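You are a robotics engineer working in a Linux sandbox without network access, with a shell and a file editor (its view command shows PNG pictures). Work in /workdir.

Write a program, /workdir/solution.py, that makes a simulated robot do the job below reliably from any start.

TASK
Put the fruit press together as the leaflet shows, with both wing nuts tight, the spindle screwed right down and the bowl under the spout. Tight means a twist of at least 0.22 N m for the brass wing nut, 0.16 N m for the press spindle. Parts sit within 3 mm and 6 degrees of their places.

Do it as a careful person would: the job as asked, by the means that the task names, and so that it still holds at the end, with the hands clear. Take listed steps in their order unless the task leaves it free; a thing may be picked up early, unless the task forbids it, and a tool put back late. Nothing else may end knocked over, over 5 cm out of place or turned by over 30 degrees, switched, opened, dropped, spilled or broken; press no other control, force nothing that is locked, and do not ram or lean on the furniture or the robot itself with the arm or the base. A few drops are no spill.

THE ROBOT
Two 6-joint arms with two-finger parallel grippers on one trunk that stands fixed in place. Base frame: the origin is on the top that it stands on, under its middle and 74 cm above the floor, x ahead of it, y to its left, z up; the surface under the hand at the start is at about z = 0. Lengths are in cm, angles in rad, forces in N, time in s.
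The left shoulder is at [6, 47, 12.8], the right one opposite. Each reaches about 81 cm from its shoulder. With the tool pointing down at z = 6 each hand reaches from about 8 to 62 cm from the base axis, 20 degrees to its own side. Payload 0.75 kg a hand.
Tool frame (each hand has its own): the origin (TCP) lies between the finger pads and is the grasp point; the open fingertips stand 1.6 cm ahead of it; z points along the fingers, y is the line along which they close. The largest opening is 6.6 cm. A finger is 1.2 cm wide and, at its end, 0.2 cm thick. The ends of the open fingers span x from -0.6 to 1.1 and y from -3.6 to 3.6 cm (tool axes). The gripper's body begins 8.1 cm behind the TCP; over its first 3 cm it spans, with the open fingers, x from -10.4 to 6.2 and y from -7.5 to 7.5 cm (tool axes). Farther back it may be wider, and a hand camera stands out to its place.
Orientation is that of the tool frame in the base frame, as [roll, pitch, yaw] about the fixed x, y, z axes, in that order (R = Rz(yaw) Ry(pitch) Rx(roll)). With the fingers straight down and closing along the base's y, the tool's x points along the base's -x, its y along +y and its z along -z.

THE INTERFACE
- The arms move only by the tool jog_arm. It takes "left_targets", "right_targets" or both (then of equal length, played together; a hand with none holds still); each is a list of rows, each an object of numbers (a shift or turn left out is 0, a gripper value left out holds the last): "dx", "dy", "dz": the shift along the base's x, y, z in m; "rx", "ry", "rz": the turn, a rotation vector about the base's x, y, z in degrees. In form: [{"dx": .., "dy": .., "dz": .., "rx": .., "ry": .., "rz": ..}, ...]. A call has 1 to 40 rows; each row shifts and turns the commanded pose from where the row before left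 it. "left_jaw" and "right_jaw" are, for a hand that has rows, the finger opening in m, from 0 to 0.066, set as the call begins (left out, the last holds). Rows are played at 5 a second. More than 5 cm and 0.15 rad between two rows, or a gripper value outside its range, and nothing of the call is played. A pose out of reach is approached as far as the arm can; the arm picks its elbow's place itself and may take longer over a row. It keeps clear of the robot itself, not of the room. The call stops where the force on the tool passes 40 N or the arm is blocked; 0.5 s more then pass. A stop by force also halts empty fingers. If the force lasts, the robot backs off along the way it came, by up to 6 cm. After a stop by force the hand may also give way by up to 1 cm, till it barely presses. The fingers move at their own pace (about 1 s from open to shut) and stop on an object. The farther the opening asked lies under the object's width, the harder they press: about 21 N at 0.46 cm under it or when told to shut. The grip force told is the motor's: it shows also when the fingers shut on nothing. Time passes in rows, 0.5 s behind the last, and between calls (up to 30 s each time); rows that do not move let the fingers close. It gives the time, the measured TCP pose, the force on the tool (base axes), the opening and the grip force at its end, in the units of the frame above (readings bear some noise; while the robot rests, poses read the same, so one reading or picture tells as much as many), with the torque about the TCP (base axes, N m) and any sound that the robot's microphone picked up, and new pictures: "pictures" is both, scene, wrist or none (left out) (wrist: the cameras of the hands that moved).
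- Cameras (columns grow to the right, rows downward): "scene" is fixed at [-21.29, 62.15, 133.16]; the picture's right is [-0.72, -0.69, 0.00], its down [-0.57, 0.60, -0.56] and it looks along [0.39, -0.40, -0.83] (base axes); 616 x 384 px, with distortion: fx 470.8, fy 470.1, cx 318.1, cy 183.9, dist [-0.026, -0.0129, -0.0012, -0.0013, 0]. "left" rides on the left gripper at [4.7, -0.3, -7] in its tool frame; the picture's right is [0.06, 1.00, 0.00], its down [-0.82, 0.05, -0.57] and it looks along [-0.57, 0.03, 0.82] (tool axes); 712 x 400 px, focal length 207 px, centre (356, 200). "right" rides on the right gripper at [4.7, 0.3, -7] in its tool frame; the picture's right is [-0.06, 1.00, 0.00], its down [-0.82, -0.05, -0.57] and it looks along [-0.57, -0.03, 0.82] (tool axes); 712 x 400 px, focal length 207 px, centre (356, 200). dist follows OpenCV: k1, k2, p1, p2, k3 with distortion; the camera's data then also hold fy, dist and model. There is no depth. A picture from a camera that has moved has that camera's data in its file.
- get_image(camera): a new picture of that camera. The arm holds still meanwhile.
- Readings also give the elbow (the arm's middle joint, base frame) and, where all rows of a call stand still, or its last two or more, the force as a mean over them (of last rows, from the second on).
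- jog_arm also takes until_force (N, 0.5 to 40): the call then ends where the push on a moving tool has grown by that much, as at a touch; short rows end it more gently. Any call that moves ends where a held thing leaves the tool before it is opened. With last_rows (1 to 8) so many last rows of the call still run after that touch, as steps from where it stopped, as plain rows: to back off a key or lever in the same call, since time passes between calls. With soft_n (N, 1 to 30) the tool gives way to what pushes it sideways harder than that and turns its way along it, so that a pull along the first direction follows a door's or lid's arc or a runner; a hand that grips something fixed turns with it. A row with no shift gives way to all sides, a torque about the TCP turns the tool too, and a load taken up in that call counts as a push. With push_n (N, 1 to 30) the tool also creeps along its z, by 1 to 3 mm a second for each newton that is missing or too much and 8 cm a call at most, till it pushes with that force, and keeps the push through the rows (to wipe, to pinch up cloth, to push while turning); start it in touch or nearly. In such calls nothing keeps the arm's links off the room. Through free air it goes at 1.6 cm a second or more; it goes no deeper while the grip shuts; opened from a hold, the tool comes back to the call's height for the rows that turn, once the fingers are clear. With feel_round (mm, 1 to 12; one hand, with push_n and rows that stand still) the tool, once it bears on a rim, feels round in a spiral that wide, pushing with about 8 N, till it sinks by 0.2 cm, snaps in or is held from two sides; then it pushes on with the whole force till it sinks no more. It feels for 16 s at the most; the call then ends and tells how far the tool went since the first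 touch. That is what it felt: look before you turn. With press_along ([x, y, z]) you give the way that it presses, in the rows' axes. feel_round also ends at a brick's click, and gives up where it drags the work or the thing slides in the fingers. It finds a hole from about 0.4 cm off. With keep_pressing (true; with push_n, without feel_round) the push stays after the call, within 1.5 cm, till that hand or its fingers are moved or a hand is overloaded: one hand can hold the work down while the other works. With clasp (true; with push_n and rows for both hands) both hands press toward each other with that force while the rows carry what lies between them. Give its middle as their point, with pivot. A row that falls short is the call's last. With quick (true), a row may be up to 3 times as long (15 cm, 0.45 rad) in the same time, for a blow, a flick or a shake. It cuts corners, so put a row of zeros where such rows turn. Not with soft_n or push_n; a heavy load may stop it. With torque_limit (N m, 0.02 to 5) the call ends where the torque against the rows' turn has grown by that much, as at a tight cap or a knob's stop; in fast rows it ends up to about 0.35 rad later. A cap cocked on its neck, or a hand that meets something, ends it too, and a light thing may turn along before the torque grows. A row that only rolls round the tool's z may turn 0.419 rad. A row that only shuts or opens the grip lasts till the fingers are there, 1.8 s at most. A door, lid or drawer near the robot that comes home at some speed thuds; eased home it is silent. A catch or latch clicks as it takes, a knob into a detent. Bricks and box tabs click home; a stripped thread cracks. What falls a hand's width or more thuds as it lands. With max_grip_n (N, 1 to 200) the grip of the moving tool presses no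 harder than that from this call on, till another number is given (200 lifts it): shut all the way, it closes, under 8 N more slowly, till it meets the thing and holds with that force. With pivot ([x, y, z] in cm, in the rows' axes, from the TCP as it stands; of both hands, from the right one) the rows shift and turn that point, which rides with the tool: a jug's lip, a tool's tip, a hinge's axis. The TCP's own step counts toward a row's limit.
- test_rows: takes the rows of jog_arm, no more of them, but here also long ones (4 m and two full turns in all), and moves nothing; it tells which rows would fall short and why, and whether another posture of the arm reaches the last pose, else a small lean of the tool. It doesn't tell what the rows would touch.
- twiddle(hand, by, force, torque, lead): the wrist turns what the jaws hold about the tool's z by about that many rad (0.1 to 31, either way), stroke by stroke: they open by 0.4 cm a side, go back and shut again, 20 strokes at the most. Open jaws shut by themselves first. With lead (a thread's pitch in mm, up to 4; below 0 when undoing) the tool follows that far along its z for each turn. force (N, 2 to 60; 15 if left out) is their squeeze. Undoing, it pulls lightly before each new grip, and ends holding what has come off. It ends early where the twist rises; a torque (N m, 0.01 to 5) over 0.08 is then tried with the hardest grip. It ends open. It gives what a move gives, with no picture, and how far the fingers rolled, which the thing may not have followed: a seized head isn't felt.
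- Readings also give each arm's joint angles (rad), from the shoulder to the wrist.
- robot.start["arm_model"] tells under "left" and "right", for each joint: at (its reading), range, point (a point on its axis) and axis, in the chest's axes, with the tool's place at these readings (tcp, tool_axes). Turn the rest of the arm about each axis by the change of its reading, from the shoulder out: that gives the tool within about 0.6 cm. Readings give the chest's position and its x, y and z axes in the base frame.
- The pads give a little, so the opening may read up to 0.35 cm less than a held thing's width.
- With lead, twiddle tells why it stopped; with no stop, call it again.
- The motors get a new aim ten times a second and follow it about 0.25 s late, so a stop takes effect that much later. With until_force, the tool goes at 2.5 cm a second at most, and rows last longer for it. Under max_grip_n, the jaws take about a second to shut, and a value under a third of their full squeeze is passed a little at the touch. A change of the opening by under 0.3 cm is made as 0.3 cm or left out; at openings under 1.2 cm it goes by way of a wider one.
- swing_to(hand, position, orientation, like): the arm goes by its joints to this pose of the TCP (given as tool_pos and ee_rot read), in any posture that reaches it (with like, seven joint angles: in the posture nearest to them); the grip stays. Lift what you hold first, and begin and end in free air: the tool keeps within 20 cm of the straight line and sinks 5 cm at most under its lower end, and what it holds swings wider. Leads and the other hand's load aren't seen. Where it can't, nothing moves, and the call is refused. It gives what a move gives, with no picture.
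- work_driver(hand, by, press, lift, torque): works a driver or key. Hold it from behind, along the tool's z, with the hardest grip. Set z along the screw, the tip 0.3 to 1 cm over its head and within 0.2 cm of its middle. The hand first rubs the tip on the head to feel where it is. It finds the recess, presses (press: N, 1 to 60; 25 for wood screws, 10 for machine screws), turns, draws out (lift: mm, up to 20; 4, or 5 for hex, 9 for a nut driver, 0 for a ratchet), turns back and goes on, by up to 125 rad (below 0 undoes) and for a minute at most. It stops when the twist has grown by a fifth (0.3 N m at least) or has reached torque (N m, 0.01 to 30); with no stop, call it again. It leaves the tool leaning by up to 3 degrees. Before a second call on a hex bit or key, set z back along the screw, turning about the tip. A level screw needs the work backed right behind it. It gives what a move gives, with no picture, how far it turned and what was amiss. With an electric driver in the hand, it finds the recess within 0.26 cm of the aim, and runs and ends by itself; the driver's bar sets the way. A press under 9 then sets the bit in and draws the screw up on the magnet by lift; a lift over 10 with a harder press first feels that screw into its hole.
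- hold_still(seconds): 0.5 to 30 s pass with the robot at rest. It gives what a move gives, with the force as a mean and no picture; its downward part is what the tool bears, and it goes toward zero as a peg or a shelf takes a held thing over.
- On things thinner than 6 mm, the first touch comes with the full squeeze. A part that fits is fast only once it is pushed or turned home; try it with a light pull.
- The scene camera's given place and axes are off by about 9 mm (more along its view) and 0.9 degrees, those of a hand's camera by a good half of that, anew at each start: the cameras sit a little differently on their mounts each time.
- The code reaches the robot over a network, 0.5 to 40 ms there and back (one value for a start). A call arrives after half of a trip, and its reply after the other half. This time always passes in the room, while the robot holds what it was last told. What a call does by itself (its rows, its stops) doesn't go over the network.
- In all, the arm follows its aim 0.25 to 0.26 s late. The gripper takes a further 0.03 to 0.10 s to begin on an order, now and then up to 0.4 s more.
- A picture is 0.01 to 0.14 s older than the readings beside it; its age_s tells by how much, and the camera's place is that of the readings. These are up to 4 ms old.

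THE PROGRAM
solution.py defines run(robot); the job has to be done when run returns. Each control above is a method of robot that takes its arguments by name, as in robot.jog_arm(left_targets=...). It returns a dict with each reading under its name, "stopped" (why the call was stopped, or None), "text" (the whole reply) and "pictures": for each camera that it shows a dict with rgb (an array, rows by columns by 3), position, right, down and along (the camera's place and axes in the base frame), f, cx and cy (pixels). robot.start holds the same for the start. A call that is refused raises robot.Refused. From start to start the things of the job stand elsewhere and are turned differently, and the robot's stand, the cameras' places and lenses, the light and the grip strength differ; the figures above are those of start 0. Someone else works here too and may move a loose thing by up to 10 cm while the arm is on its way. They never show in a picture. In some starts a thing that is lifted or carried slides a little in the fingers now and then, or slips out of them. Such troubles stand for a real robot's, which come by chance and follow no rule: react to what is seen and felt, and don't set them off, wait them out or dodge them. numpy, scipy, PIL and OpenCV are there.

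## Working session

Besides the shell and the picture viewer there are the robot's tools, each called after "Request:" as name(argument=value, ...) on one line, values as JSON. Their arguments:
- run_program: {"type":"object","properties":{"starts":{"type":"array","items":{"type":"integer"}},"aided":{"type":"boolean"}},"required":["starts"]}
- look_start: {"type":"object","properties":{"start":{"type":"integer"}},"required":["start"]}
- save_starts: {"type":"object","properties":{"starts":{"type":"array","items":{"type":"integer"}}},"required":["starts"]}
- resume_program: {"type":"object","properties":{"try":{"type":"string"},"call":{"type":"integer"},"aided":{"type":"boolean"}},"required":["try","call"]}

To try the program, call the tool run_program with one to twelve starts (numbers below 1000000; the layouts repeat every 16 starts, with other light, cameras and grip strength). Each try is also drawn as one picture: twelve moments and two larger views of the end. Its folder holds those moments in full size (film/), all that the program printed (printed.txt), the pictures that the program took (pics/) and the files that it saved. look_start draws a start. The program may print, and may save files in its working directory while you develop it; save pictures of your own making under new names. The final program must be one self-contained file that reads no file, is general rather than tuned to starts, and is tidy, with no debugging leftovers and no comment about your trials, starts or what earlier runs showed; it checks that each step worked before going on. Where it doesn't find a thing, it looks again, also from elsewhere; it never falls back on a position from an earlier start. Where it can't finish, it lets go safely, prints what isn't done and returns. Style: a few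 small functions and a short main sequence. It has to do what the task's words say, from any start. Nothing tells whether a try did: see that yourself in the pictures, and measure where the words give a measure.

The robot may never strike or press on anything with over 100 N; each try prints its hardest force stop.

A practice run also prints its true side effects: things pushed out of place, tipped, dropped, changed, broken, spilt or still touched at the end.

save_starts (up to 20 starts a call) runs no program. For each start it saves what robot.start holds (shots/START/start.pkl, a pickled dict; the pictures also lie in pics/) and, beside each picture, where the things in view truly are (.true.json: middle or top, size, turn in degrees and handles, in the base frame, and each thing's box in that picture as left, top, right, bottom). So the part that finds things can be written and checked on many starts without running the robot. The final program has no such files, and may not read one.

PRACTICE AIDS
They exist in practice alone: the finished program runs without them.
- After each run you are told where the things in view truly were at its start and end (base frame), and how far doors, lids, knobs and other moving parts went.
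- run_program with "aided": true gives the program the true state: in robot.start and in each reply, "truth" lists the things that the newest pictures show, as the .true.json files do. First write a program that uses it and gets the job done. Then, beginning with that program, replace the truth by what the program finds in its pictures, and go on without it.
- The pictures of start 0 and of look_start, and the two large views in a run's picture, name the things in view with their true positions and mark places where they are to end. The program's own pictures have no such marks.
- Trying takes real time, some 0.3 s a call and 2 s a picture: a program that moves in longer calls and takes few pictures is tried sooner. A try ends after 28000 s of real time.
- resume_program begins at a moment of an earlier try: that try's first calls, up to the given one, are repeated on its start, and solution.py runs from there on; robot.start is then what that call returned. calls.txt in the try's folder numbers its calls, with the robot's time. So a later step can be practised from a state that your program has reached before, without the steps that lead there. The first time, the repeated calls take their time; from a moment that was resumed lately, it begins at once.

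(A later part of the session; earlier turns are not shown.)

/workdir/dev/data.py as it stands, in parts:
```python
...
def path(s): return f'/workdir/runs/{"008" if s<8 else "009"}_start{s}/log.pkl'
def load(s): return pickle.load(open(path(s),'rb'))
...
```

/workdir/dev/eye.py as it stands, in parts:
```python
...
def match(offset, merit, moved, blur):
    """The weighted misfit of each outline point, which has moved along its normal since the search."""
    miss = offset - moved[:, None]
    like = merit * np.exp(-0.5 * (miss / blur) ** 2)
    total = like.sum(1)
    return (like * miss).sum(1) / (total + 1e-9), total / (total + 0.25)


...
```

```bash
cd /workdir/dev; cat plan.py job.py
```

```text
import itertools
from collections import namedtuple
from sight import *
from scipy.sparse.csgraph import dijkstra

# ---------------------------------------------------------------- keeping clear


class Room:
    """A map of heights that tells how near a point comes to anything."""
    CELL, CORNER = 0.2, np.array([-20.0, -100.0])
    STEPS = np.array([0, 1, 2, 4, 6, 9, 13, 18, 25, 35])

    def __init__(self, bodies, extent):
        height = np.zeros((600, 1000), np.float32)
        for corners in sorted((put(T, s['corners']) for shape, T in bodies for s in shape.solids),
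                              key=lambda c: c[:, 2].max()):
            ji = np.rint((corners[:, :2] - self.CORNER)[:, ::-1] / self.CELL * 16).astype(np.int32)
            cv2.fillConvexPoly(height, cv2.convexHull(ji), float(corners[:, 2].max()), shift=4)
        back, right = ((np.array([extent[0, 1] + 0.5, extent[1, 0] - 4]) - self.CORNER) / self.CELL).astype(int)
        height[back:], height[:, :max(right, 0)] = 200, 200
        layers = [height]
        for grow in np.diff(self.STEPS):
            layers.append(cv2.dilate(layers[-1], cv2.getStructuringElement(cv2.MORPH_ELLIPSE, (2 * grow + 1,) * 2)))
        self.layers = np.stack(layers, -1)

    def gap(self, pts):
        ij = np.clip(np.rint((pts[..., :2] - self.CORNER) / self.CELL).astype(int), 0, [599, 999])
        above = pts[..., 2:].astype(np.float32) - self.layers[ij[..., 0], ij[..., 1]]
        return np.minimum(above, (self.STEPS * self.CELL + 0.05).astype(np.float32)).max(-1)


def lattice(xs, ys, zs, step):
    """Points on the faces of a box."""
    axes = [np.linspace(*s, int(np.ceil(abs(s[1] - s[0]) / step)) + 1) for s in (xs, ys, zs)]
    pts = np.stack(np.meshgrid(*axes), -1).reshape(-1, 3)
    return pts[((pts == pts.min(0)) | (pts == pts.max(0))).any(1)]


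def finger_points(width):
    rim = [np.r_[s, (s + np.roll(s, 1, 0))[::2] / 2] for s in (FINGER_TIP + [0, 0, 0.15], FINGER_ROOT)]
    pts = np.vstack([rim[0] + share * (rim[1] - rim[0]) for share in (0, 0.1, 0.22, 0.36, 0.52, 0.72, 1)])
    pts = pts + [0, width / 2, 0]
    return np.r_[pts, pts * [1, -1, 1]]


def gripper_points(width):
    roots = lattice((-2.3, 3), (width / 2 + 0.6, width / 2 + 3.2), (-4.8, -7.5), 2.7)
    return np.r_[roots, roots * [1, -1, 1], lattice((-3.4, 6), (-7.4, 7.4), (-8.3, -11.5), 2.5),
                 lattice((-10.8, -4), (-2.7, 2.7), (-9.7, -14.5), 2.8), lattice((-3.5, 3.5), (-3.5, 3.5), (-14, -21), 3.6)]


def part_points(shape):
    ends = shape.edges[shape.edges[:, 12] > 0, :6]
    pts = np.vstack([shape.corners] + [np.linspace(e[:3], e[3:], int(np.linalg.norm(e[3:] - e[:3]) / 0.8) + 2) for e in ends])
    return pts[np.unique(np.rint(pts / 0.9), axis=0, return_index=True)[1]]


def clearance(room, arm, q, width, load=None):
    """How near the fingers, and the rest with what they hold, come to the room at these joint readings."""
    _, fore, tool = links(arm.shoulder + arm.cal[12:15], q + arm.error(q, arm.cal))

    def gap(T, pts):
        return room.gap(np.einsum('nij,kj->nki', T[:, :3, :3], pts) + T[:, None, :3, 3]).min(1)

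    rest = np.minimum(gap(tool, gripper_points(width)) - 0.6, gap(fore, np.c_[np.zeros((6, 2)), 6 * np.arange(6)]) - 4)
    tips = gap(tool, finger_points(width))
    return np.minimum(tips, rest) if load is None else np.minimum(np.minimum(tips, rest), gap(tool, load))


def route(room, arm, goal, width, load):
    """A roomy way to the goal: joint readings, and the least clearance of each leg. None if there is none."""
    ends = np.array([arm.q, goal])
    nodes = [ends]
    for T in arm.place(ends):
        home = np.r_[unit((arm.shoulder - T[:3, 3])[:2]), 0]
        aside = np.cross(home, [0, 0, 1])
        shifts = [[0, 0, up] + back * home for up, back in ((2, 0), (5, 0), (10, 0), (4, 3), (9, 4), (14, 9), (20, 16))]
        shifts += [-d * T[:3, 2] for d in (3, 7, 13)] + [[0, 0, 2] + 3 * d for d in (aside, -aside, home, -home)]
        nodes.append(arm.solve(np.array([pose(shift) @ T for shift in shifts])))
    nodes.append([[waist, -0.15, 1.45, 0, 1.5, roll] for waist, roll in ends[:, [0, 5]]])
    nodes = np.vstack(nodes)
    free = clearance(room, arm, nodes, width, load)
    nodes = nodes[(np.arange(len(nodes)) < 2) | reachable(nodes) & (free > 0.3)]
    length = np.linalg.norm((nodes[:, None] - nodes) * [45, 45, 35, 15, 20, 10], axis=2) + 1.5
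    cost, least = length.copy(), {}
    while True:
        before = dijkstra(cost, indices=0, return_predecessors=True)[1]
        way = [1]
        while way[0] > 0:
            way.insert(0, before[way[0]])
        if way[0] < 0:
            return None
        legs = list(zip(way, way[1:]))
        if all(leg in least for leg in legs):
            return [(nodes[b], least[a, b]) for a, b in legs]
        for a, b in set(legs) - set(least):
            gaps = clearance(room, arm, np.linspace(nodes[a], nodes[b], int(length[a, b] / 0.8) + 3), width, load)
            floor = min([0.3] + [free[k] - 0.1 for k in (a, b) if k < 2])
            least[a, b] = least[b, a] = gaps.min()
            crowding = 1 + 12 * np.mean(np.clip(1 - gaps / 3, 0, 1) ** 2)
            cost[a, b] = cost[b, a] = length[a, b] * crowding if gaps.min() > floor else np.inf


# ---------------------------------------------------------------- choosing how to take a part

PAD = np.array([0.28, 0, 1.15])
TILTS = (-8, 0, 8, 16, 24, 32, 40, 48, 56)
Grip = namedtuple('Grip', 'T width opening cost')


def grips(low, yaws, width, opening, turns=(0,), tilts=TILTS, cost=0.0, rest=UPRIGHT, best=6):
    """Tool poses in a part's frame that bring the fingertips down to the point low, the part lying as in rest."""
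    found = []
    for turned, yaw, tilt in itertools.product(turns, yaws, tilts):
        p = np.add(low, [0, 0, 0.55 * np.cos(np.radians(tilt)) + 0.57 * abs(np.sin(np.radians(tilt)))])
        T = at(yaw=turned) @ inv(rest) @ aimed(p, yaw, tilt) @ pose(-PAD)
        found.append(Grip(T, width, opening, cost + ((tilt - best) / 25) ** 2))
    return found


GRIPS = dict(
    grid=grips((0, 0, 0.45), (0, 180), 1.4, 3.2),
    plate=grips((0, 0, 1.8), range(0, 360, 15), 3.14, 5.4),
    block=grips((0, 0, 0.5), range(0, 360, 90), 4.6, 6.4),
    stave=grips((0, 0, 6), (90, 270), 1.2, 2.6) + grips((0, 1.1, 6), (90, 270), 1.2, 2.6, (0, 180), cost=0.7)
    + grips((0, 0, 6.3), (0, 180), 4.4, 5.2, cost=1.5),
    hoop=grips((7.28, 0, 0.75), (90, 270), 1.15, 2.8, range(0, 360, 45), TILTS[:4]),
    beam=grips((0, 0, 0.25), (0, 180), 3, 4.8) + grips((3, 0, 0.25), (0, 180), 3, 4.8, (0, 180), cost=1.5),
    nut=grips((0, 0, 0.25), (0, 180), 1.84, 3.4),
    spindle=grips((0, 0, 5.1), (0, 180), 2.2, 3.8)
    + grips((-0.9, 0, 0.3), (180,), 1.4, 2.6, (0, 180), (-8, 0, 10, 20, 28, 36), 0, LYING, 28)
    + grips((-0.9, 0, 0.3), (0,), 1.4, 2.6, (0, 180), (8, 0, -10, -20, -28, -36), 0.5, LYING, -28)
    + sum((grips((2.2, y, 0.4), (90, 270), 1.2, 2.6, (0, 180), (-10, 5, 20), 4, LYING) for y in (-2.2, 2.2)), []),
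    bowl=grips((0, 0, 1.4), range(0, 360, 15), 5.5, 6.6))
LIFT = dict(grid=2, plate=2, block=1.5, stave=3, hoop=2, beam=3.8, nut=1.2, spindle=1.5, bowl=0.5)
BACK = 2.8


def effort(room, arm, kind, poses, chosen):
    """What it costs to hold a part at each pose (rows) by each chosen grip (columns); inf where it can't be done."""
    cost = np.full((len(poses), len(chosen)), np.inf)
    for k, grip in enumerate(chosen):
        tools = np.array(poses) @ grip.T
        q = arm.solve(np.stack([tools, at(z=LIFT[kind]) @ tools, tools @ at(z=-BACK)]))
        ok = reachable(q, 0.3).all(0) & (tools[:, 2, 2] < 0.05)
        if ok.any():
            q = q[:, ok]
            gap = [clearance(room, arm, row, grip.opening) for row in q]
            strain = np.clip(span(q).max(0) - REACH + 3, 0, 3) ** 2 / 6 + np.clip(abs(q[0, :, 5]) - 1.9, 0, 1)
            crowding = 2 * np.clip(1 - np.minimum(gap[1], gap[2]) / 1.5, 0, 1) ** 2
            cost[ok, k] = np.where(np.min(gap, 0) > 0.1, strain + crowding, np.inf)
    return cost


def stopovers(room, shape, rest, yaws):
    """Poses on the table in front of the robot in which a thing can be set down with room round it."""
    free = cv2.distanceTransform((room.layers[..., 0] <= 0).astype(np.uint8), cv2.DIST_L2, 5) * room.CELL
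    spots, pts, found = np.mgrid[12:50:1.5, -39:40:1.5].reshape(2, -1).T, part_points(shape), []
    for yaw in yaws:
        i, j = np.rint((spots[:, None] + put(at(yaw=yaw) @ rest, pts)[:, :2] - room.CORNER) / room.CELL).astype(int).T
        gap = free[i, j].min(0)
        merit = [np.minimum(gap, 7) - 0.12 * np.hypot(*((spots - (22, y)) * (1, 2)).T) for y in (0, -15, 15, -30, 30)]
        best = {np.where(gap > 1.5, m, -99).argmax() for m in merit}
        found += [at(*spots[k], 0, yaw) @ rest for k in best if gap[k] > 1.5]
    return found


def hops(room, arms, thing, goals, stops, shunned=()):
    """The cheapest way to one of the goals, by way of stops: its cost and its first arm, grip and pose's index."""
    poses, chosen = [thing.T, *goals, *stops], GRIPS[thing.kind]
    cost = np.hstack([effort(room, arm, thing.kind, poses, chosen) for arm in arms])
    extra = np.array([4 + grip.cost + 2.5 * shunned.count((arm, grip.width)) for arm in arms for grip in chosen])
    total, before = dijkstra([(row + cost + extra).min(1) for row in cost], indices=0, return_predecessors=True)
    k = 1 + total[1:1 + len(goals)].argmin()
    best = total[k]
    while before[k] > 0:
        k = before[k]
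    option = (cost[0] + cost[k] + extra).argmin()
    return best, arms[option // len(chosen)], chosen[option % len(chosen)], k - 1
from hands import *

# ---------------------------------------------------------------- the job

ENTRY = dict(grid=1.4, plate=0, block=0, stave=1.4, hoop=1.4, beam=2.75, nut=0.6, spindle=0.45, bowl=0)
SHORT = dict(hoop=0.7)
LOOSE = ('grid', 'plate', 'block', 'bowl')
PECKS = ((0, 0), (0, 0), (0.12, 0), (-0.12, 0), (0, 0.1), (0, -0.1), (0.24, 0), (-0.24, 0),
         (0.12, 0.1), (-0.12, -0.1), (0.12, -0.1), (-0.12, 0.1), (0.36, 0), (-0.36, 0))
Thread = namedtuple('Thread', 'seat pitch hub fork depth play torque')
THREADS = dict(nut=Thread(17.86, 0.125, 0.92, 0.9, 0.55, 45, 0.22), spindle=Thread(14.2, 0.8, 1.1, 6.2, 1.1, 32, 0.16))


def caught(arm):
    """Whether the thread has taken the held spindle, by a light pull."""
    start = arm.tool
    arm.slide(at(z=0.1) @ start, 0.4)
    arm.slide(at(z=1.4) @ start, 0.4)
    rise = arm.tool[2, 3] - start[2, 3]
    note('caught', rise, arm.force)  # dev
    if rise < 0.5:
        arm.slide(at(z=-0.8) @ arm.tool, 0.4)
    return rise < 0.5


def seat(bench, arm, goal):
    """Put the held part in its place on the press, pecking round about for a place that holds it closely."""
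    kind = arm.held.kind
    entry, short = ENTRY[kind], SHORT.get(kind, 0)
    above = at(-2.8, 0, 0.6) @ goal if kind == 'bowl' else at(z=max(LIFT[kind], entry + 0.8)) @ goal
    heights = [entry - 0.6] * (entry - short > 1) + [short or -0.15] + [-0.3] * (kind == 'spindle')
    bench.travel(arm, bench.press.T @ above @ inv(arm.grasp))
    bench.hover(arm, bench.sight(bench.inspect(arm)) @ above, 1)
    seen = bench.sight(bench.inspect(arm))
    for k, peck in enumerate([(0, 0)] * 5 if kind in LOOSE else PECKS):
        T = seen @ pose(put(at(yaw=yaw_of(goal @ inv(arm.grasp))), (*peck, 0))) @ goal
        bench.hover(arm, at(z=(0 if kind in LOOSE and k else entry) + 0.35) @ T)
        if bench.lower(arm, T, heights[-1:] if kind in LOOSE else heights):
            off = np.linalg.norm((arm.tool @ arm.grasp - T)[:2, 3])
            if off < 0.1 + 0.03 * k if kind in LOOSE else kind != 'spindle' or caught(arm):
                return bench.release(arm)
        bench.check(arm.slide(at(z=0.6) @ arm.tool, 0.4))
        bench.inspect(arm)
    raise Mishap(f'the {kind} does not go in')


def seat_beam(bench, arm, goal):
    """Thread the beam on the studs. It hides them, so the press is sighted from both sides first."""
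    above, offsets = at(z=LIFT['beam']) @ goal, []
    for x in (-5, 5):
        T = bench.press.T @ at(x) @ above @ inv(arm.grasp)
        if reachable(arm.solve(T)):
            bench.travel(arm, T)
            offsets.append(step_of(inv(bench.press.T) @ bench.sight(bench.inspect(arm))))
    seen = bench.press.T @ nudge(np.mean(offsets or [np.zeros(6)], 0))
    for x, y in PECKS:
        T = seen @ goal @ at(x, y)
        bench.hover(arm, at(z=ENTRY['beam'] + 0.8) @ T, 2)
        bench.inspect(arm)
        bench.hover(arm, at(z=ENTRY['beam'] + 0.45) @ T)
        bench.lower(arm, T, [ENTRY['beam'] - 0.5])
        for swing in (0.8, 1.6, 2.4, 0):
            bench.inspect(arm, SLID_GRASP)
            holes = put(arm.held.T, [(POST, 0, 0), (-POST, 0, 0)])
            depth = STUD_TOP - put(inv(seen), holes)[:, 2]
            note('depth', depth, arm.force)  # dev
            if depth.min() > 0.25:
                for height in (1.4, 0.6, -0.1):
                    bench.lower(arm, seen @ goal, [height])
                    bench.inspect(arm, SLID_GRASP)
                return bench.release(arm)
            if np.ptp(depth) < 0.4 or not swing:
                break
            stud = pose(holes[depth.argmax()])
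            way = [stud @ at(z=-down, yaw=side * swing) @ inv(stud) @ arm.tool for down, side in ((0.05, 1), (0.15, -1), (0.2, 0))]
            bench.check(arm.sweep(arm.solve(np.array(way)), 0.08))
        bench.check(arm.slide(at(z=LIFT['beam'] + 1) @ T @ inv(arm.grasp), 0.4))
    raise Mishap('the beam does not go on')


def sits(kind, found, place):
    """Whether a part's pose in the press's frame is well within the play that its place allows."""
    off = min((step_of(inv(T) @ found) for T in place), key=lambda d: abs(d[5]))
    askew = np.linalg.norm(off[3:5] if len(place) > 8 else off[3:])
    return np.hypot(*off[:2]) < (0.2 if kind in LOOSE else 0.7) and abs(off[2]) < 0.3 and askew < 0.09


def plan(bench, thing, place, shunned=(), relays=True):
    """The cost, arm, grip and goal of a part's next move, and whether that goal is on the press."""
    room = bench.room(thing)
    goals, stops = [bench.press.T @ at(z=SHORT.get(thing.kind, 0)) @ T for T in place], []
    cost, arm, grip, k = hops(room, bench.arms, thing, goals, stops, shunned)
    if cost > 8 and relays:
        rest, period, _ = RESTS[thing.kind][0]
        stops = stopovers(room, thing.shape, rest, range(0, max(period, 15), 15))
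        cost, arm, grip, k = hops(room, bench.arms, thing, goals, stops, shunned)
    return cost, arm, grip, [*place, *stops][k], k < len(place)


def install(bench, kind, place):
    """Bring a part to its place, by way of the table where one grip can't do it, and anew after a mishap."""
    thing = min((t for t in bench.all(kind) if not t.placed), key=lambda t: plan(bench, t, place, relays=False)[0])
    shunned = []
    for _ in range(10):
        cost, arm, grip, goal, last = plan(bench, thing, place, shunned)
        note('PLAN', kind, cost, arm.name, grip.width, 'tilt', round(np.degrees(np.arccos(-(thing.T @ grip.T)[2, 2]))), goal[:3, 3], last)  # dev
        if cost == np.inf:
            raise Mishap(f'the {kind} is out of reach')
        try:
            bench.take(arm, thing, grip)
            if not last:
                bench.set_down(arm, goal)
                continue
            (seat_beam if kind == 'beam' else seat)(bench, arm, goal)
            if sits(kind, bench.measure(arm, thing), place):
                thing.placed = True
                return thing
            note('MISHAP', 'not in place')  # dev
        except Mishap as mishap:
            note('MISHAP', mishap, arm.tool[:3, 3], truth(thing))  # dev
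            if arm.held and arm.holds:
                shunned.append((arm, grip.width))
            bench.recover(thing)
    raise Mishap(f'the {kind} could not be put in its place')


def hardest_first(bench, kind):
    """The places of a kind, those first that are the hardest to get at once the others are filled."""
    def cost(place):
        filled = [(SHAPES[kind], bench.press.T @ other[0]) for other in PLACES[kind] if other is not place]
        room = Room([thing.body for thing in bench.things if thing.kind != kind] + filled, bench.extent)
        return min((effort(room, arm, kind, [bench.press.T @ T for T in place], GRIPS[kind])
                    + [grip.cost for grip in GRIPS[kind]]).min() for arm in bench.arms)

    return sorted(PLACES[kind], key=cost, reverse=True) if len(PLACES[kind]) > 1 else PLACES[kind]


def fork(arm, thing):
    """The tool pose, as upright as the reach allows, with the open fingers astride a screwed part, and its tilt."""
    thread = THREADS[thing.kind]
    away = np.degrees(np.arctan2(*(thing.T[:3, 3] - arm.shoulder)[1::-1]))
    for tilt in range(0, 34, 2):
        rise = max(0, 1.4 * np.sin(np.radians(tilt)) + thread.depth - thread.fork + 0.35)
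        centre = pose(put(thing.T, (0, 0, thread.fork + rise))) @ turn('z', away) @ turn('y', -tilt)
        tools = np.array([centre @ turn('z', yaw_of(thing.T) - away + flip) @ DOWN @ at(z=thread.depth - 1.54)
                          for flip in (0, 180)])
        q = arm.solve(tools @ at(z=-BACK))
        if span(q).max() < REACH - 0.5:
            return tools[np.where(q[:, 5] > LOW[5], q[:, 5], 9).argmin()], tilt
    return None, np.inf


def stroke(bench, arm, thing):
    """Set the fork on a screwed part, turn it on by half a turn and draw back; True if the twist stopped it."""
    thread, (T, tilt) = THREADS[thing.kind], fork(arm, thing)
    opening = 2 * thread.hub + 0.3 + 1.7 * thread.depth * np.tan(np.radians(tilt))
    arm.slide(T @ at(z=0.3 - BACK))
    arm.settle(T @ at(z=0.3 - BACK), within=0.15, tries=2)
    bench.check(arm.slide(T @ at(z=-0.3), 0.7))
    arm.settle(T, within=0.15, tries=2)
    arm.play([], hold=2, jaw=opening)
    start = arm.q
    note('fork', tilt, change(T, arm.tool), np.degrees(start[5]))  # dev
    stopped = arm.sweep([np.r_[start[:5], min(start[5] + np.radians(225), 2.85)]], torque_limit=thread.torque + 0.12)
    turned = max(0, np.degrees(arm.q[5] - start[5]) - thread.play)
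    note('turned', turned, change(T, arm.tool)[:3], arm.force, bench.link.reply[arm.name + '_ft_torque'], arm.width)  # dev
    arm.sweep([arm.q - [0, 0, 0, 0, 0, 0.3]], jaw=opening + 1)
    bench.check(arm.slide(arm.tool @ at(z=-BACK)))
    thing.T = thing.T @ at(z=-thread.pitch * turned / 360, yaw=-turned)
    return bool(stopped) and 'torque' in stopped


def screw(bench, thing, goal):
    """Turn a nut or the spindle down till the twist has stopped it twice running on its seat."""
    thread, stops = THREADS[thing.kind], 0
    arm = min(bench.arms, key=lambda arm: fork(arm, thing)[1])
    bench.travel(arm, fork(arm, thing)[0] @ at(z=-BACK), jaw=2 * thread.hub + 1.5)
    for _ in range(50):
        found = bench.measure(arm, thing, (0.1, 0.1, 0.4, 0.01, 0.01, 0.3), (0, -20, 20))
        thing.T = bench.press.T @ at(*goal[:2, 3], found[2, 3], yaw_of(found))
        if stops >= 2 and found[2, 3] < thread.seat + 0.25:
            return
        stops = stops + 1 if stroke(bench, arm, thing) else 0
        bench.check(arm.sweep([arm.solve(fork(arm, thing)[0] @ at(z=-BACK))]))
    raise Mishap(f'the {thing.kind} does not get tight')
```

```bash
cd /workdir/dev; cat hands.py exp_full.py dbg.py rec.py rep.py lg.py sh.py exp.py
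```

```text
from plan import *
from dbg import *  # dev

# ---------------------------------------------------------------- the work bench: looking, taking, setting down

SURVEY = (((24, 56, 30), 10, 0), ((43, 52, 29), 0, 8), ((38, 30, 30), -25, 12), ((14, 28, 30), -50, 0),
          ((16, 8, 29), -10, 15), ((28, 12, 30), -55, 15), ((38, 20, 29), -85, 20))
SECOND_SURVEY = (((20, 16, 30), -30, 22), ((24, 26, 32), -65, 25), ((36, 8, 30), -35, 14), ((46, 28, 30), -10, 24),
                 ((42, 60, 30), 35, 12), ((22, 62, 32), 70, 0), ((12, 22, 32), -110, 0), ((30, 40, 34), -15, -8))
KINDS = ('staves', 'stand', 'grid', 'plate', 'block', 'hoop', 'beam', 'nut', 'nut', 'bowl', 'spindle')
PRESS_PLAY = (0.3, 0.3, 0.3, 0.008, 0.008, 0.008)
NEW_GRASP = np.array([0.2, 0.1, 0.2, 0.02, 0.012, 0.02])
SLID_GRASP = np.array([0.5, 0.15, 0.5, 0.06, 0.1, 0.04])


class Bench:
    def __init__(self, robot):
        self.link = Link(robot)
        self.arms = [Arm(self.link, name) for name in ('left', 'right')]
        self.things, self.press, self.extent = [], None, None

    def all(self, kind):
        return [thing for thing in self.things if thing.kind == kind]

    def others(self, *without):
        return [thing for thing in self.things if thing not in without and thing.kind not in ('mast', 'leaflet')]

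    def bodies(self, *without):
        return [thing.body for thing in self.others(*without)]

    def room(self, *without):
        return Room([thing.body for thing in self.things if thing not in without], self.extent)

    def home(self, arm):
        return aimed((24, arm.side * 49, 30), 0)

    def tour(self, stops):
        """Pictures from high above everything, by one arm after the other."""
        views = []
        for arm in self.arms:
            arm.sweep([arm.solve(self.home(arm))], jaw=6.6)
        for arm in self.arms:
            for (x, y, z), yaw, tilt in stops:
                arm.sweep([arm.solve(aimed((x, arm.side * y, z), arm.side * yaw, tilt))], hold=2, pictures='wrist')
                views.append(arm.view())
            arm.sweep([arm.solve(self.home(arm))])
        return views

    def survey(self):
        """Learn the arms' errors and where everything is."""
        views, missing = [], ['press']
        for stops in (SURVEY, SECOND_SURVEY):
            views += self.tour(stops)
            for arm in self.arms:
                fit_mount(arm, [view for view in views if view.arm is arm][:4])
            T = find_press(self.arms, views)
            if T is None:
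                continue
            self.press = Thing('press', T)
            self.things, missing = [self.press], []
            if calibrate(self.arms, views, self.things, (12, 8, 6, 4, 3)) < 0.45:
                missing = ['press']
                continue
            self.extent = table_extent(views)
            chart = Chart(views, (-4, self.extent[0, 1]), self.extent[1])
            for kind in KINDS:
                thing = find(kind, chart, self.things)
                self.things.append(thing) if thing else missing.append(kind)
            if not missing:
                break
        if missing:
            raise Mishap('not found: ' + ', '.join(missing))
        calibrate(self.arms, views, self.things, (6, 4, 3, 3))
        rack = self.all('staves')[0]
        self.things.remove(rack)
        self.things += [Thing('rack', rack.T), Thing('leaflet', find_leaflet(chart)), Thing('mast', UPRIGHT)]
        self.things += [Thing('stave', rack.T @ slot) for slot in SLOTS]

    def overlook(self, p, spare=None):
        """Pictures of a point's surroundings from above, from as many sides as the arms reach."""
        views = []
        for arm in self.arms:
            away = np.degrees(np.arctan2(*(p - arm.shoulder)[1::-1]))
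            for side in (-1, 1):
                poses = [aimed(put(at(*p[:2], 0, away), (-back, 8 * side, 28)), away - 20 * side, tilt)
                         for back, tilt in ((6, 0), (10, 12), (16, 25))]
                q = arm.solve(np.array(poses))
                good = reachable(q, 0.5) & (clearance(self.room(spare), arm, q, 6.6) > 1.5)
                if good.any():
                    self.travel(arm, poses[good.argmax()], spare, 6.6)
                    views.append(arm.look())
        return views

    def relocate(self, thing):
        """Look for a thing round where it was last seen, then all over the table."""
        views, (x, y, _) = self.overlook(thing.middle, thing), thing.middle
        found = views and find(thing.kind, Chart(views, (x - 24, x + 24), (y - 24, y + 24)), self.others(thing))
        for stops in (SURVEY, SECOND_SURVEY):
            if not found:
                self.go_home(thing)
                views += self.tour(stops)
                found = find(thing.kind, Chart(views, (-4, self.extent[0, 1]), self.extent[1]), self.others(thing))
        note('RELOCATE', thing.kind, thing.middle, found and (found.middle, found.T[:3, 2]), truth(found or thing))  # dev
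        if not found:
            raise Mishap(f'the {thing.kind} is lost')
        thing.T = found.T

    def go_home(self, spare=None, but=None):
        for arm in self.arms:
            if arm is not but and np.linalg.norm((arm.tool - self.home(arm))[:3, 3]) > 6:
                self.go(arm, self.home(arm), spare)

    def travel(self, arm, T, spare=None, jaw=None):
        """Bring the tool to T by a way that touches nothing (but spare), the other arm out of the way."""
        self.go_home(spare, arm)
        self.go(arm, T, spare, jaw)

    def go(self, arm, T, spare=None, jaw=None):
        load = put(arm.grasp, part_points(arm.held.shape)) if arm.held else None
        goal = arm.solve(T)
        legs = reachable(goal, -0.5) and route(self.room(arm.held, spare), arm, goal, max(arm.width, jaw or 0), load)
        if not legs:
            raise Mishap('no free way')
        starts = [arm.q] + [q for q, _ in legs]
        path = [arm.spaced([a, b], np.clip(1.6 * gap, 0.7, 4)) for a, (b, gap) in zip(starts, legs)]
        note('travel', arm.name, [round(float(g), 1) for _, g in legs], sum(map(len, path)))  # dev
        self.check(arm.play(np.vstack(path), jaw=jaw))

    def check(self, stopped):
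        if stopped:
            raise Mishap(stopped)

    def spot(self, arm, thing, reaches=(16, 10, 6, 3, 3)):
        """Look at a thing from near by and correct its pose; returns how it appears from here."""
        view = arm.look()
        lean = 0.03 if thing.kind == 'spindle' else 0.008
        T, support = fit([view], thing.shape, thing.T, (1, 1, 0.15, lean, lean, 0.2), self.bodies(thing), reaches=reaches)
        note('spot', thing.kind, support, change(thing.T, T))  # dev
        show(view, [(thing.shape, T)], self.bodies(thing))  # dev
        if support < 0.35:
            raise Mishap(f'the {thing.kind} is not where it was')
        thing.T = on_table(thing.T, [*(T - thing.T)[:2, 3], step_of(T @ inv(thing.T))[5]])
        return T

    def take(self, arm, thing, grip):
        """Grasp a thing and lift it clear."""
        starts = [thing.T @ grip.T @ at(z=-back) for back in (8, 6, 4, BACK)]
        q = arm.solve(np.array(starts))
        roomy = reachable(q) & (clearance(self.room(), arm, q, 6.6) > 0.8)
        self.travel(arm, starts[roomy.argmax() if roomy.any() else -1], jaw=6.6 if roomy.any() else grip.opening)
        T = self.spot(arm, thing) @ grip.T
        self.check(arm.slide(T @ at(z=-BACK), 1.2, jaw=grip.opening, hold=3))
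        seen = self.spot(arm, thing, (8, 5, 3, 3))
        T = at(z=max(0, (thing.T - seen)[2, 3])) @ seen @ grip.T
        arm.settle(T @ at(z=0.2 - BACK), within=0.1)
        self.check(arm.slide(T @ at(z=-0.4), 0.6))
        arm.settle(T, within=0.1, tries=3)
        note('at grasp', change(T, arm.tool), arm.force)  # dev
        if arm.force[2] > 8:
            arm.slide(at(z=0.15) @ arm.tool)
        arm.play([], hold=1, jaw=0)
        arm.play([], hold=2)
        note('width', arm.width)  # dev
        if not -0.5 < arm.width - grip.width < 0.3:
            arm.play([], hold=4, jaw=grip.opening)
            arm.slide(T @ at(z=-BACK))
            raise Mishap(f'the fingers missed the {thing.kind}')
        off = step_of(inv(arm.tool @ pose(PAD)) @ seen @ grip.T @ pose(PAD))
        arm.grasp = pose(PAD) @ nudge(off * [1, 0, 1, 0, 1, 0]) @ inv(grip.T @ pose(PAD))
        arm.held, arm.grip, arm.origin = thing, grip, thing.T
        self.check(arm.slide(at(z=LIFT[thing.kind]) @ T, 0.6))
        self.inspect(arm, NEW_GRASP)

    def inspect(self, arm, play=NEW_GRASP / 6):
        """Look how the held thing sits in the fingers, where it may have slid; returns the view."""
        view, tool, thing = arm.look(), arm.tool, arm.held

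        def attempt(drop, sigma, reaches):
            return fit([view], thing.shape, at(z=-drop) @ tool @ arm.grasp, sigma, self.bodies(thing), tool @ pose(PAD), reaches)

        T, support = attempt(0, play, (6, 4, 3))
        slid, more = max((attempt(drop, SLID_GRASP, (14, 9, 5, 3, 3)) for drop in (0, 0.7)), key=lambda found: found[1])
        note('held' if more <= support + 0.03 else 'SLID', support, change(pose(PAD), inv(tool) @ T @ inv(arm.grasp) @ pose(PAD)), more, change(pose(PAD), inv(tool) @ slid @ inv(arm.grasp) @ pose(PAD)), hang(arm))  # dev
        if more > support + 0.03:
            T, support = slid, more
        show(view, [(thing.shape, T)], self.bodies(thing))  # dev
        if support < 0.25 or not arm.holds:
            raise Mishap(f'the {thing.kind} is not in the fingers as it should be')
        arm.grasp, thing.T = inv(tool) @ T, T
        return view

    def sight(self, view):
        """Where the press appears in a view, which shows the small errors of the arm's present posture."""
        T, support = fit([view], self.press.shape, self.press.T, PRESS_PLAY, self.bodies(self.press),
                         self.press.T @ at(z=10), (10, 6, 3, 3))
        note('press', support, change(self.press.T @ at(z=10), T @ at(z=10)))  # dev
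        show(view, [(self.press.shape, T)] + [a.held.body for a in self.arms if a.held], self.bodies(self.press))  # dev
        return T if support > 0.3 else self.press.T

    def hover(self, arm, goal, tries=4):
        """Line the held thing up with a pose."""
        T, foot = goal @ inv(arm.grasp), arm.grasp[:3, 3]
        if not reachable(arm.solve(T), -0.5):
            raise Mishap('out of reach')
        if np.linalg.norm(put(arm.tool, foot) - put(T, foot)) > 0.3:
            self.check(arm.slide(T, 0.5))
        arm.settle(T, foot, tries=tries, lever=max(3, arm.held.shape.corners[:, 0].max()))
        note('hover', change(goal, arm.tool @ arm.grasp), truth(arm.held, self.press))  # dev

    def lower(self, arm, T, heights):
        """Bring the held thing straight down to T by way of these heights over it; False if it sticks."""
        for height in heights:
            self.check(arm.slide(at(z=height) @ T @ inv(arm.grasp), 0.3))
            note('lower', height, change(T, arm.tool @ arm.grasp), arm.force, truth(arm.held, self.press))  # dev
            if (arm.tool @ arm.grasp)[2, 3] - T[2, 3] > max(height, 0) + 0.35:
                return False
        return True

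    def release(self, arm):
        """Open the fingers and draw them back."""
        arm.held.T, arm.held = arm.tool @ arm.grasp, None
        arm.play([], hold=5, jaw=arm.grip.opening)
        self.check(arm.slide(arm.tool @ at(z=-BACK), 0.7))

    def set_down(self, arm, T, look=True):
        """Put the held thing on the table."""
        thing = arm.held
        self.travel(arm, at(z=2) @ T @ inv(arm.grasp))
        if look:
            self.inspect(arm)
        self.hover(arm, at(z=0.5 if look else 1.5) @ T, 1)
        self.lower(arm, T, [-0.1] if look else [0.9, 0.4, -0.1])
        self.release(arm)
        thing.T = T
        self.spot(arm, thing)

    def put_away(self, arm):
        """Put the held thing down where there is room, if need be where it came from."""
        thing, room = arm.held, self.room(arm.held)
        stops = stopovers(room, thing.shape, RESTS[thing.kind][0][0], range(0, 360, 20)) + [arm.origin]
        cost = effort(room, arm, thing.kind, stops, [arm.grip._replace(T=inv(arm.grasp))])[:, 0]
        cost += [np.linalg.norm((T @ inv(arm.grasp) - arm.tool)[:3]) / 20 for T in stops]
        cost[-1] = min(cost[-1] + 5, 99)
        for k in cost.argsort()[:3]:
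            try:
                return self.set_down(arm, stops[k], look=k == cost.argmin())
            except Mishap:
                if not (arm.held and arm.holds):
                    raise

    def recover(self, thing):
        """After a mishap: empty the hands and find the thing again."""
        for arm in self.arms:
            if arm.held:
                arm.play([], hold=3)
                thing.T = arm.tool @ arm.grasp
                if arm.holds:
                    try:
                        return self.put_away(arm)
                    except Mishap:
                        pass
                arm.held = None
                arm.slide(at(z=2) @ arm.tool)
        self.relocate(thing)

    def measure(self, arm, thing, play=(0.4, 0.4, 0.4, 0.06, 0.06, 0.1), yaws=(0,)):
        """Look at a thing on the press; returns its pose in the press's frame."""
        view = arm.look()
        seen = self.sight(view)
        T, support = max((fit([view], thing.shape, seen @ inv(self.press.T) @ thing.T @ at(yaw=yaw), play, self.bodies(thing),
                              reaches=(12, 8, 5, 3, 3)) for yaw in yaws), key=lambda found: found[1])
        thing.T = self.press.T @ inv(seen) @ T  # dev
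        note('measure', thing.kind, support, (inv(seen) @ T)[:3, 3], yaw_of(inv(seen) @ T), np.degrees(np.arccos(T[2, 2])), truth(thing, self.press))  # dev
        show(view, [(thing.shape, T), (self.press.shape, seen)], self.bodies(thing, self.press))  # dev
        if support < 0.3:
            raise Mishap(f'the {thing.kind} is not where it was put')
        thing.T = self.press.T @ inv(seen) @ T
        return inv(seen) @ T
from job import *
from rec import Rec
import traceback
def run(robot):
    robot=Rec(robot); D.out=open('notes.txt','w'); b=Bench(robot); D.link=b.link
    try:
        b.survey(); keep(b,'surveyed')
        for kind in PLACES:
            for i,place in enumerate(hardest_first(b,kind)):
                thing=install(b,kind,place); keep(b,kind+str(i))
                if kind in THREADS: screw(b,thing,place[0]); keep(b,kind+str(i)+'t')
        b.go_home()
        print('done')
    except Exception as e:
        traceback.print_exc(file=D.out); note(b.link.reply['text'][:300]); print('FAIL',len(robot.log),kind,repr(e))
    robot.save()
"""development helpers: notes and overlay pictures"""
from eye import *
import os,pickle,vw
np.set_printoptions(precision=2,suppress=True,linewidth=200)
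class D: n=0; link=None; on=True; out=None; extra=0
def note(*a):
    if D.on: print('[%s]'%(len(D.link.robot.log)-1+D.link.robot.base if D.link else ''),*[round(float(x),2) if isinstance(x,(float,np.floating)) else x for x in a],flush=True,file=D.out)
def change(A,B):
    return np.r_[(B[:3,3]-A[:3,3])*10,np.degrees(step_of(B@inv(A))[3:])].round(1)
def show(v,bodies,others=(),s=1.5):
    if not D.on: return
    im=vw.big(vw.up(np.clip(v.rgb,0,255),.7),s)
    for i,(sh,T) in enumerate(bodies):
        L=outline(v,sh,T,bodies[:i]+bodies[i+1:]+list(others),gap=4)
        for u,w in (v.size-.5-L['uv'])*s-.5: cv2.circle(im,(int(u*4),int(w*4)),3,((255,255,0),(0,255,255),(255,0,255))[i%3],-1,cv2.LINE_AA,2)
    os.makedirs('o',exist_ok=True)
    cv2.imwrite('o/%04d.jpg'%(len(D.link.robot.log)-1+D.link.robot.base),im,[1,92])
def keep(bench,name):
    r=bench.link.robot; bench.link.robot=None; rep=bench.link.reply; bench.link.reply=None
    pickle.dump((len(r.log)-1+r.base,bench),open(name+'.pkl','wb')); bench.link.robot=r; bench.link.reply=rep
    note('KEPT',name)
def restore(robot,path):
    n,bench=pickle.load(open(path,'rb')); robot.base=n; bench.link.robot=robot; bench.link.reply=robot.start; D.link=bench.link
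    from parts import SHAPES
    for t in bench.things: t.shape=SHAPES[t.kind]
    return bench
def nearest_truth(thing,p=None):
    L=[t for t in D.link.reply.get('truth') or [] if thing.kind in t['name']]
    return min(L,key=lambda t:np.linalg.norm(np.array(t['centre'])-(thing.middle if p is None else p)),default=None)
def truth(thing,press=None):
    t=nearest_truth(thing)
    if not t: return ''
    c=np.array(t['centre'])
    if press is not None:
        p=press.T[:2,3]; c[:2]-=[31+5*round((p[0]-31)/5),5*round(p[1]/5)]
    return 'T %s y%d t%d f%.1f'%(c.round(1),t['yaw'],t['tilt'],t['foot_top_z'][0])
def hang(arm):
    t=nearest_truth(arm.held,arm.tool[:3,3])
    return 'hang %.1f t%d'%(t['centre'][2]-arm.tool[2,3],t['tilt']) if t and np.linalg.norm(t['centre']-arm.tool[:3,3])<9.5 else ''
import pickle
from dbg import note
class Rec:
    """wraps the robot and keeps every reply"""
    def __init__(s,robot): s.r=robot; s.start=robot.start; s.Refused=robot.Refused; s.log=[('start',{},robot.start)]; s.base=0
    def __getattr__(s,n):
        def f(**kw):
            r=getattr(s.r,n)(**kw); s.log.append((n,kw,{k:v for k,v in r.items() if k!='pictures'}))
            if r.get('stopped') or 'ound' in r['text'] or 'heard' in r['text']: note('!!',repr(r['text'][:r['text'].find('t: ')][:300]),r.get('stopped'),[l for l in r['text'].split('\n') if 'ound' in l or 'hear' in l])
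            return r
        return f
    def save(s,name='log.pkl'): pickle.dump((s.base,s.log[1:]),open(name,'wb'))
"""compact report of runs: rep.py 025 [starts]"""
import sys,glob,re
for d in sorted(glob.glob(f'/workdir/runs/{sys.argv[1]}_*'),key=lambda d:int(d.split('start')[1])):
    if sys.argv[2:] and d.split('start')[1] not in sys.argv[2:]: continue
    L=open(d+'/notes.txt').read().split('\n'); out=[]; ev=[]; pecks=0; strokes=0; cur=''
    for l in L:
        m=re.match(r'\[(\d+)\] (\S+) ?(.*)',l)
        if not m: continue
        i,k,r=m.groups()
        if k=='PLAN':
            w=r.split(); cur=w[0]; pecks=0; out.append('%s%s%s%s'%(cur[:2] if not out or cur[:2]!=last else '',w[2][0].upper() if w[-1]=='True' else w[2][0],w[5],'w'*(w[3]=='4.4'))); last=cur[:2]
        if k=='hover': pecks+=1
        if k=='measure' and pecks: 
            if pecks>2+(cur=='beam')*0: out[-1]+='(%d)'%(pecks-1 if cur!='beam' else pecks//2)
            pecks=0
        if k=='turned': strokes+=1
        if k=='KEPT' and r.endswith('t'): out.append('s%d'%strokes); strokes=0
        if k in('MISHAP','RELOCATE','SLID','DONE') or k=='!!' and 'torque grew' not in r and 'held thing left' not in r: ev.append('   %s %s %s %s'%(i,cur,k,re.sub(r'\s+',' ',r.replace('; the commanded pose is now the measured one',''))[:130]))
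    print(d.split('/')[-1],' '.join(out)); print('\n'.join(ev))
import sys,pickle,glob,numpy as np
np.set_printoptions(precision=2,suppress=True,linewidth=220)
base,log=pickle.load(open(glob.glob(f'/workdir/runs/{sys.argv[1]}*')[0]+'/log.pkl','rb'))
for i,(n,kw,r) in enumerate(log,base+1):
    if int(sys.argv[2])<=i<=int(sys.argv[3]):
        h='left' if 'left_targets' in kw else 'right'; rows=kw.get(h+'_targets',[])
        print(i,r['t'],h[0],len(rows),np.sum([[100*w.get(k,0) for k in('dx','dy','dz')] for w in rows],0),kw.get(h+'_jaw'),r[h+'_tool_pos'],r[h+'_force'],r[h+'_ft_torque'],r[h+'_gripper_width'],r[h+'_finger_force'],r['stopped'])
import sys,cv2,glob,vw,numpy as np
# usage: sh.py run cols scale crop(x0,y0,x1,y1 in 712x400 px or -) calls...
run,cols,sc,crop=sys.argv[1:5]; d=glob.glob(f'/workdir/runs/{run}*')[0]; ims=[]
for c in sys.argv[5:]:
    im=cv2.imread(f'{d}/o/{int(c):04d}.jpg')
    if crop!='-': x0,y0,x1,y1=(int(int(k)*1.5) for k in crop.split(',')); im=im[y0:y1,x0:x1]
    ims.append(cv2.resize(im,None,fx=float(sc),fy=float(sc),interpolation=cv2.INTER_AREA if float(sc)<1 else cv2.INTER_CUBIC))
vw.sheet(ims,int(cols),'/workdir/v/a.png',sys.argv[5:])
from job import *
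from rec import Rec
import traceback
def run(robot):
    robot=Rec(robot); D.out=open('notes.txt','w')
    b=restore(robot,'/workdir/runs/022_start13/down.pkl')
    try:
        t=b.all('spindle')[0]; arm=b.arms[1]; T=arm.tool@arm.grasp
        def tell(tag): note(tag,change(T,arm.tool@arm.grasp),arm.force,b.link.reply['right_ft_torque'],truth(t))
        for yaw in (0,-10,-30):
            arm.slide(T@at(yaw=yaw,z=-.1)@inv(arm.grasp),.5); tell('turn')
            arm.slide(at(z=1.2)@arm.tool,.4); tell('up')
            arm.slide(at(z=.8)@arm.tool,.4); tell('up')
            if (arm.tool@arm.grasp-T)[2,3]<.3: break
            arm.slide(T@at(yaw=yaw,z=-.3)@inv(arm.grasp),.3); tell('down')
        arm.slide(at(z=-.8)@arm.tool,.4); tell('relax')
        b.release(arm,2.6); b.measure(arm,t); t.placed=True; keep(b,'spindle')
        screw(b,t,PLACES['spindle'][0][0]); keep(b,'spindlet')
        install(b,'bowl',PLACES['bowl'][0])
        for a in b.arms: b.travel(a,b.home(a))
    except Exception: traceback.print_exc(file=D.out); note(b.link.reply['text'][:300])
    robot.save()
```

```bash
cd /workdir/dev; python3 - <<'E'
import pickle,numpy as np
np.set_printoptions(precision=2,suppress=True,linewidth=220)
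base,log=pickle.load(open('/workdir/runs/025_start5/log.pkl','rb'))
for i,(n,kw,r) in enumerate(log,base+1):
    if 688<=i<=702:
        h='left' if 'left_targets' in kw else 'right'; rows=kw.get(h+'_targets',[])
        print(i,r['t'],h[0],len(rows),np.sum([[100*w.get(k,0) for k in('dx','dy','dz')] for w in rows],0),r[h+'_tool_pos'],r[h+'_ee_rot'],r[h+'_joint angles'],r[h+'_elbow'],r[h+'_force'])
print(log[697-1][2]['text'])
import pickle
s=pickle.load(open('/workdir/shots/5/start.pkl','rb')) if __import__('os').path.exists('/workdir/shots/5/start.pkl') else None
print(s['arm_model']['right'] if s else None)
E
```

```text
688 1320.8 r 6 [0.11 0.11 2.37] [40.55, -11.59, 22.41] [-3.131, 0.005, -0.396] [0.794, 0.515, 0.0, 0.84, 0.009, 1.777, -1.95] [19.99, -32.79, 36.02] [-3.7, -4.2, -1.5]
689 1322.7 r 7 [ 0.4  -0.51  1.09] [40.95, -11.84, 23.03] [-3.114, -0.003, 0.06] [0.782, 0.515, 0.0, 0.819, 0.017, 1.785, -2.416] [20.22, -32.9, 36.0] [-2.5, -3.7, -2.2]
690 1323.4 r 1 [0 0 0] [40.98, -11.85, 23.06] [-3.114, -0.003, 0.06] [0.78, 0.515, 0.0, 0.817, 0.019, 1.785, -2.417] [20.22, -32.9, 36.0] [-3.9, -1.9, -2.0]
691 1327.9 r 17 [-16.59 -27.17 -16.91] [24.33, -39.17, 7.22] [-3.061, 0.815, -1.119] [-0.248, -0.07, 0.0, 2.477, 0.672, 1.335, -2.608] [9.71, -47.89, 43.1] [2.6, -0.6, -0.1]
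692 1328.7 r 1 [0 0 0] [24.29, -39.16, 7.22] [-3.061, 0.815, -1.119] [-0.248, -0.072, 0.0, 2.478, 0.672, 1.333, -2.608] [9.68, -47.92, 43.19] [1.7, -0.2, -0.1]
693 1331.5 r 11 [-2.58  4.66 -3.65] [21.94, -34.7, 3.72] [-3.074, 0.836, -1.146] [-0.084, -0.016, 0.0, 2.62, 0.848, 1.134, -2.662] [11.51, -47.51, 42.91] [1.6, -0.9, 1.2]
694 1332.2 r 1 [0 0 0] [21.93, -34.7, 3.72] [-3.074, 0.836, -1.146] [-0.084, -0.016, 0.0, 2.62, 0.848, 1.134, -2.662] [11.51, -47.51, 42.91] [0.4, -1.9, 1.0]
695 1333.4 r 3 [-0.01  0.15  0.02] [21.89, -34.5, 3.74] [-3.088, 0.838, -1.164] [-0.073, -0.014, 0.0, 2.621, 0.853, 1.133, -2.648] [11.52, -47.41, 42.9] [0.9, 0.5, 1.0]
696 1334.5 r 7 [-0.61  1.47 -1.44] [21.71, -34.0, 3.26] [-3.093, 0.836, -1.169] [-0.049, -0.002, 0.0, 2.632, 0.878, 1.105, -2.655] [11.9, -47.28, 42.79] [1.6, -0.8, 2.0]
697 1335.3 r 3 [-0.66  0.98 -1.2 ] [21.69, -34.0, 3.25] [-3.091, 0.836, -1.168] [-0.047, 0.0, 0.0, 2.632, 0.88, 1.105, -2.656] [11.9, -47.28, 42.79] [0.0, -1.2, 0.4]
698 1336.0 r 3 [-0.71  0.89 -1.2 ] [21.68, -34.0, 3.25] [-3.093, 0.836, -1.167] [-0.047, 0.0, 0.0, 2.632, 0.88, 1.105, -2.656] [11.9, -47.28, 42.79] [0.3, -0.6, 1.4]
699 1336.8 r 3 [-0.76  0.79 -1.19] [21.68, -33.99, 3.24] [-3.093, 0.836, -1.167] [-0.047, 0.0, 0.0, 2.632, 0.88, 1.105, -2.656] [11.9, -47.28, 42.79] [0.6, -0.8, 1.4]
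700 1337.9 r 1 [0 0 0] [21.68, -33.95, 3.24] [-3.091, 0.838, -1.168] [-0.047, 0.0, 0.0, 2.634, 0.883, 1.105, -2.658] [11.9, -47.28, 42.79] [0.5, 0.2, 2.1]
701 1338.8 r 2 [0 0 0] [21.67, -33.95, 3.24] [-3.091, 0.838, -1.169] [-0.047, 0.0, 0.0, 2.634, 0.883, 1.105, -2.658] [11.9, -47.28, 42.79] [1.7, -0.8, 2.3]
702 1340.6 r 4 [0 0 0] [21.57, -33.99, 3.2] [-3.092, 0.836, -1.166] [-0.047, 0.0, 0.0, 2.634, 0.878, 1.105, -2.658] [11.9, -47.28, 42.79] [-2.1, -0.5, 0.2]
t: 1335.3
left_tool_pos: [22.95, 48.46, 30.7]
left_ee_rot: [-3.11, 0.009, -3.14]
left_force: [1.5, -0.1, -0.4]
left_ft_torque: [0.05, 0.0, -0.02]
left_gripper_width: 2.81
left_finger_force: 0.1
left_joint angles: [-0.124, -0.583, 0.0, 1.831, 0.033, 1.89, -0.112]
left_elbow: [-5.4, 45.58, 41.11]
right_tool_pos: [21.69, -34.0, 3.25]
right_ee_rot: [-3.091, 0.836, -1.168]
right_force: [0.0, -1.2, 0.4]
right_ft_torque: [0.0, 0.03, 0.01]
right_gripper_width: 3.37
right_finger_force: 0.0
right_joint angles: [-0.047, 0.0, 0.0, 2.632, 0.88, 1.105, -2.656]
right_elbow: [11.9, -47.28, 42.79]
right hand out of reach, approached as far as the arm can: row 1 (row 1: the arm would meet the robot's body; short by 1.7 cm and 0.017 rad)
right joints allow a turn about the tool's z of: [0.0, 0.0]
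chest position: [0.01, -0.01, 12.79]
chest axes: [[1.0, 0.0, 0.0], [0.0, 1.0, 0.0], [0.0, 0.0, 1.0]]
{'at': [1.07181, 0.51208, 0.0, 0.58154, 0.00175, 2.06996, 1.06413], 'range': [[-3.05433, 3.05433], [-1.81514, 1.22173], [0.0, 0.0], [0.03491, 3.10669], [-3.05433, 3.05433], [-1.8326, 2.19911], [-3.05433, 3.05433]], 'point': [[6.0, -47.0, -4.8], [6.0, -47.0, 0.0], [6.0, -47.0, 0.0], [15.52, -29.53, 23.24], [24.02, -13.93, 32.42], [28.27, -6.13, 37.01], [28.15, -6.33, 26.54]], 'axis': [[0.0, 0.0, 1.0], [-0.878, 0.4786, 0.0], [0.0, 0.0, 0.0], [-0.878, 0.4786, 0.0], [0.4251, 0.78, 0.4592], [-0.8784, 0.4779, 0.0015], [-0.0119, -0.0187, -0.9998]], 'slides': [False, False, False, False, False, False, False], 'tcp': [28.04, -6.51, 17.04], 'tool_axes': [[-0.9999, -0.0075, 0.0113], [-0.0077, 0.9998, -0.0186], [-0.0111, -0.0187, -0.9998]]}
```

```bash
cd /workdir; grep -l . runs/025_start5/* 2>/dev/null | head -30; ls runs/025_start5/film | head -20; cd dev; python3 - <<'E'
import pickle,glob,re,collections
for d in sorted(glob.glob('/workdir/runs/02[45]_*')):
    try: base,log=pickle.load(open(d+'/log.pkl','rb'))
    except Exception as e: continue
    c=collections.Counter()
    for i,(n,kw,r) in enumerate(log,base+1):
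        for l in r['text'].split('\n'):
            if not re.match(r'(t:|left_|right_|chest)',l) and 'joints allow' not in l:
                c[re.sub(r'[-\d.]+','#',l)[:150]]+=1
    print(d); 
    for k,v in c.most_common(): print('   ',v,k)
E
```

```text
runs/025_start5/beam0.pkl
runs/025_start5/block0.pkl
runs/025_start5/calls.txt
runs/025_start5/film.png
runs/025_start5/grid0.pkl
runs/025_start5/hoop0.pkl
runs/025_start5/log.pkl
runs/025_start5/notes.txt
runs/025_start5/nut0.pkl
runs/025_start5/nut0t.pkl
runs/025_start5/plate0.pkl
runs/025_start5/printed.txt
runs/025_start5/solution.py
runs/025_start5/stave0.pkl
runs/025_start5/stave1.pkl
runs/025_start5/stave2.pkl
runs/025_start5/stave3.pkl
runs/025_start5/stave4.pkl
runs/025_start5/stave5.pkl
runs/025_start5/stave6.pkl
runs/025_start5/stave7.pkl
runs/025_start5/surveyed.pkl
00_0s.png
01_36s.png
02_106s.png
03_164s.png
04_270s.png
05_376s.png
06_572s.png
07_792s.png
08_979s.png
09_1146s.png
10_1417s.png
11_1584s.png
/workdir/runs/024_start0
/workdir/runs/024_start1
/workdir/runs/024_start2
/workdir/runs/024_start3
    1 stopped in row # (left hand): the held thing left the tool; the commanded pose is now the measured one
/workdir/runs/024_start4
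/workdir/runs/024_start5
/workdir/runs/025_start0
    1 stopped in row # (right hand): the held thing left the tool; the commanded pose is now the measured one
/workdir/runs/025_start1
    29 right hand out of reach, approached as far as the arm can: row # (row #: the arm would meet the robot's body; short by # cm and # rad)
    2 stopped in row # (right hand): the torque grew by the amount asked; the commanded pose is now the measured one
    1 stopped in row # (right hand): the held thing left the tool; the commanded pose is now the measured one
/workdir/runs/025_start2
    6 left hand out of reach, approached as far as the arm can: row # (row #: the arm is stretched; short by # cm and # rad)
    4 stopped in row # (left hand): the torque grew by the amount asked; the commanded pose is now the measured one
    2 stopped in row # (right hand): the torque grew by the amount asked; the commanded pose is now the measured one
/workdir/runs/025_start3
    6 left hand out of reach, approached as far as the arm can: row # (row #: joint # at its end (# is at the shoulder); short by # cm and # rad)
    4 stopped in row # (left hand): the torque grew by the amount asked; the commanded pose is now the measured one
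    2 stopped in row # (right hand): the torque grew by the amount asked; the commanded pose is now the measured one
    2 left hand out of reach, approached as far as the arm can: row # (row #: the arm is stretched; short by # cm and # rad)
    1 heard: thud
    1 stopped in row # (left hand): the held thing left the tool; the commanded pose is now the measured one
/workdir/runs/025_start4
    102 stops so far: #, the hardest at # N
    6 stopped in row # (left hand): the torque grew by the amount asked; the commanded pose is now the measured one
    4 left hand out of reach, approached as far as the arm can: row # (row #: the arm is stretched; short by # cm and # rad)
    2 stopped in row # (right hand): the torque grew by the amount asked; the commanded pose is now the measured one
    1 heard: thud, thud
    1 stopped in row # (left hand): the force on the tool passed its limit at # N (the readings are from after the stop); the commanded pose is now the meas
/workdir/runs/025_start5
    94 right hand out of reach, approached as far as the arm can: row # (row #: the arm would meet the robot's body; short by # cm and # rad)
    2 stopped in row # (right hand): the torque grew by the amount asked; the commanded pose is now the measured one
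```

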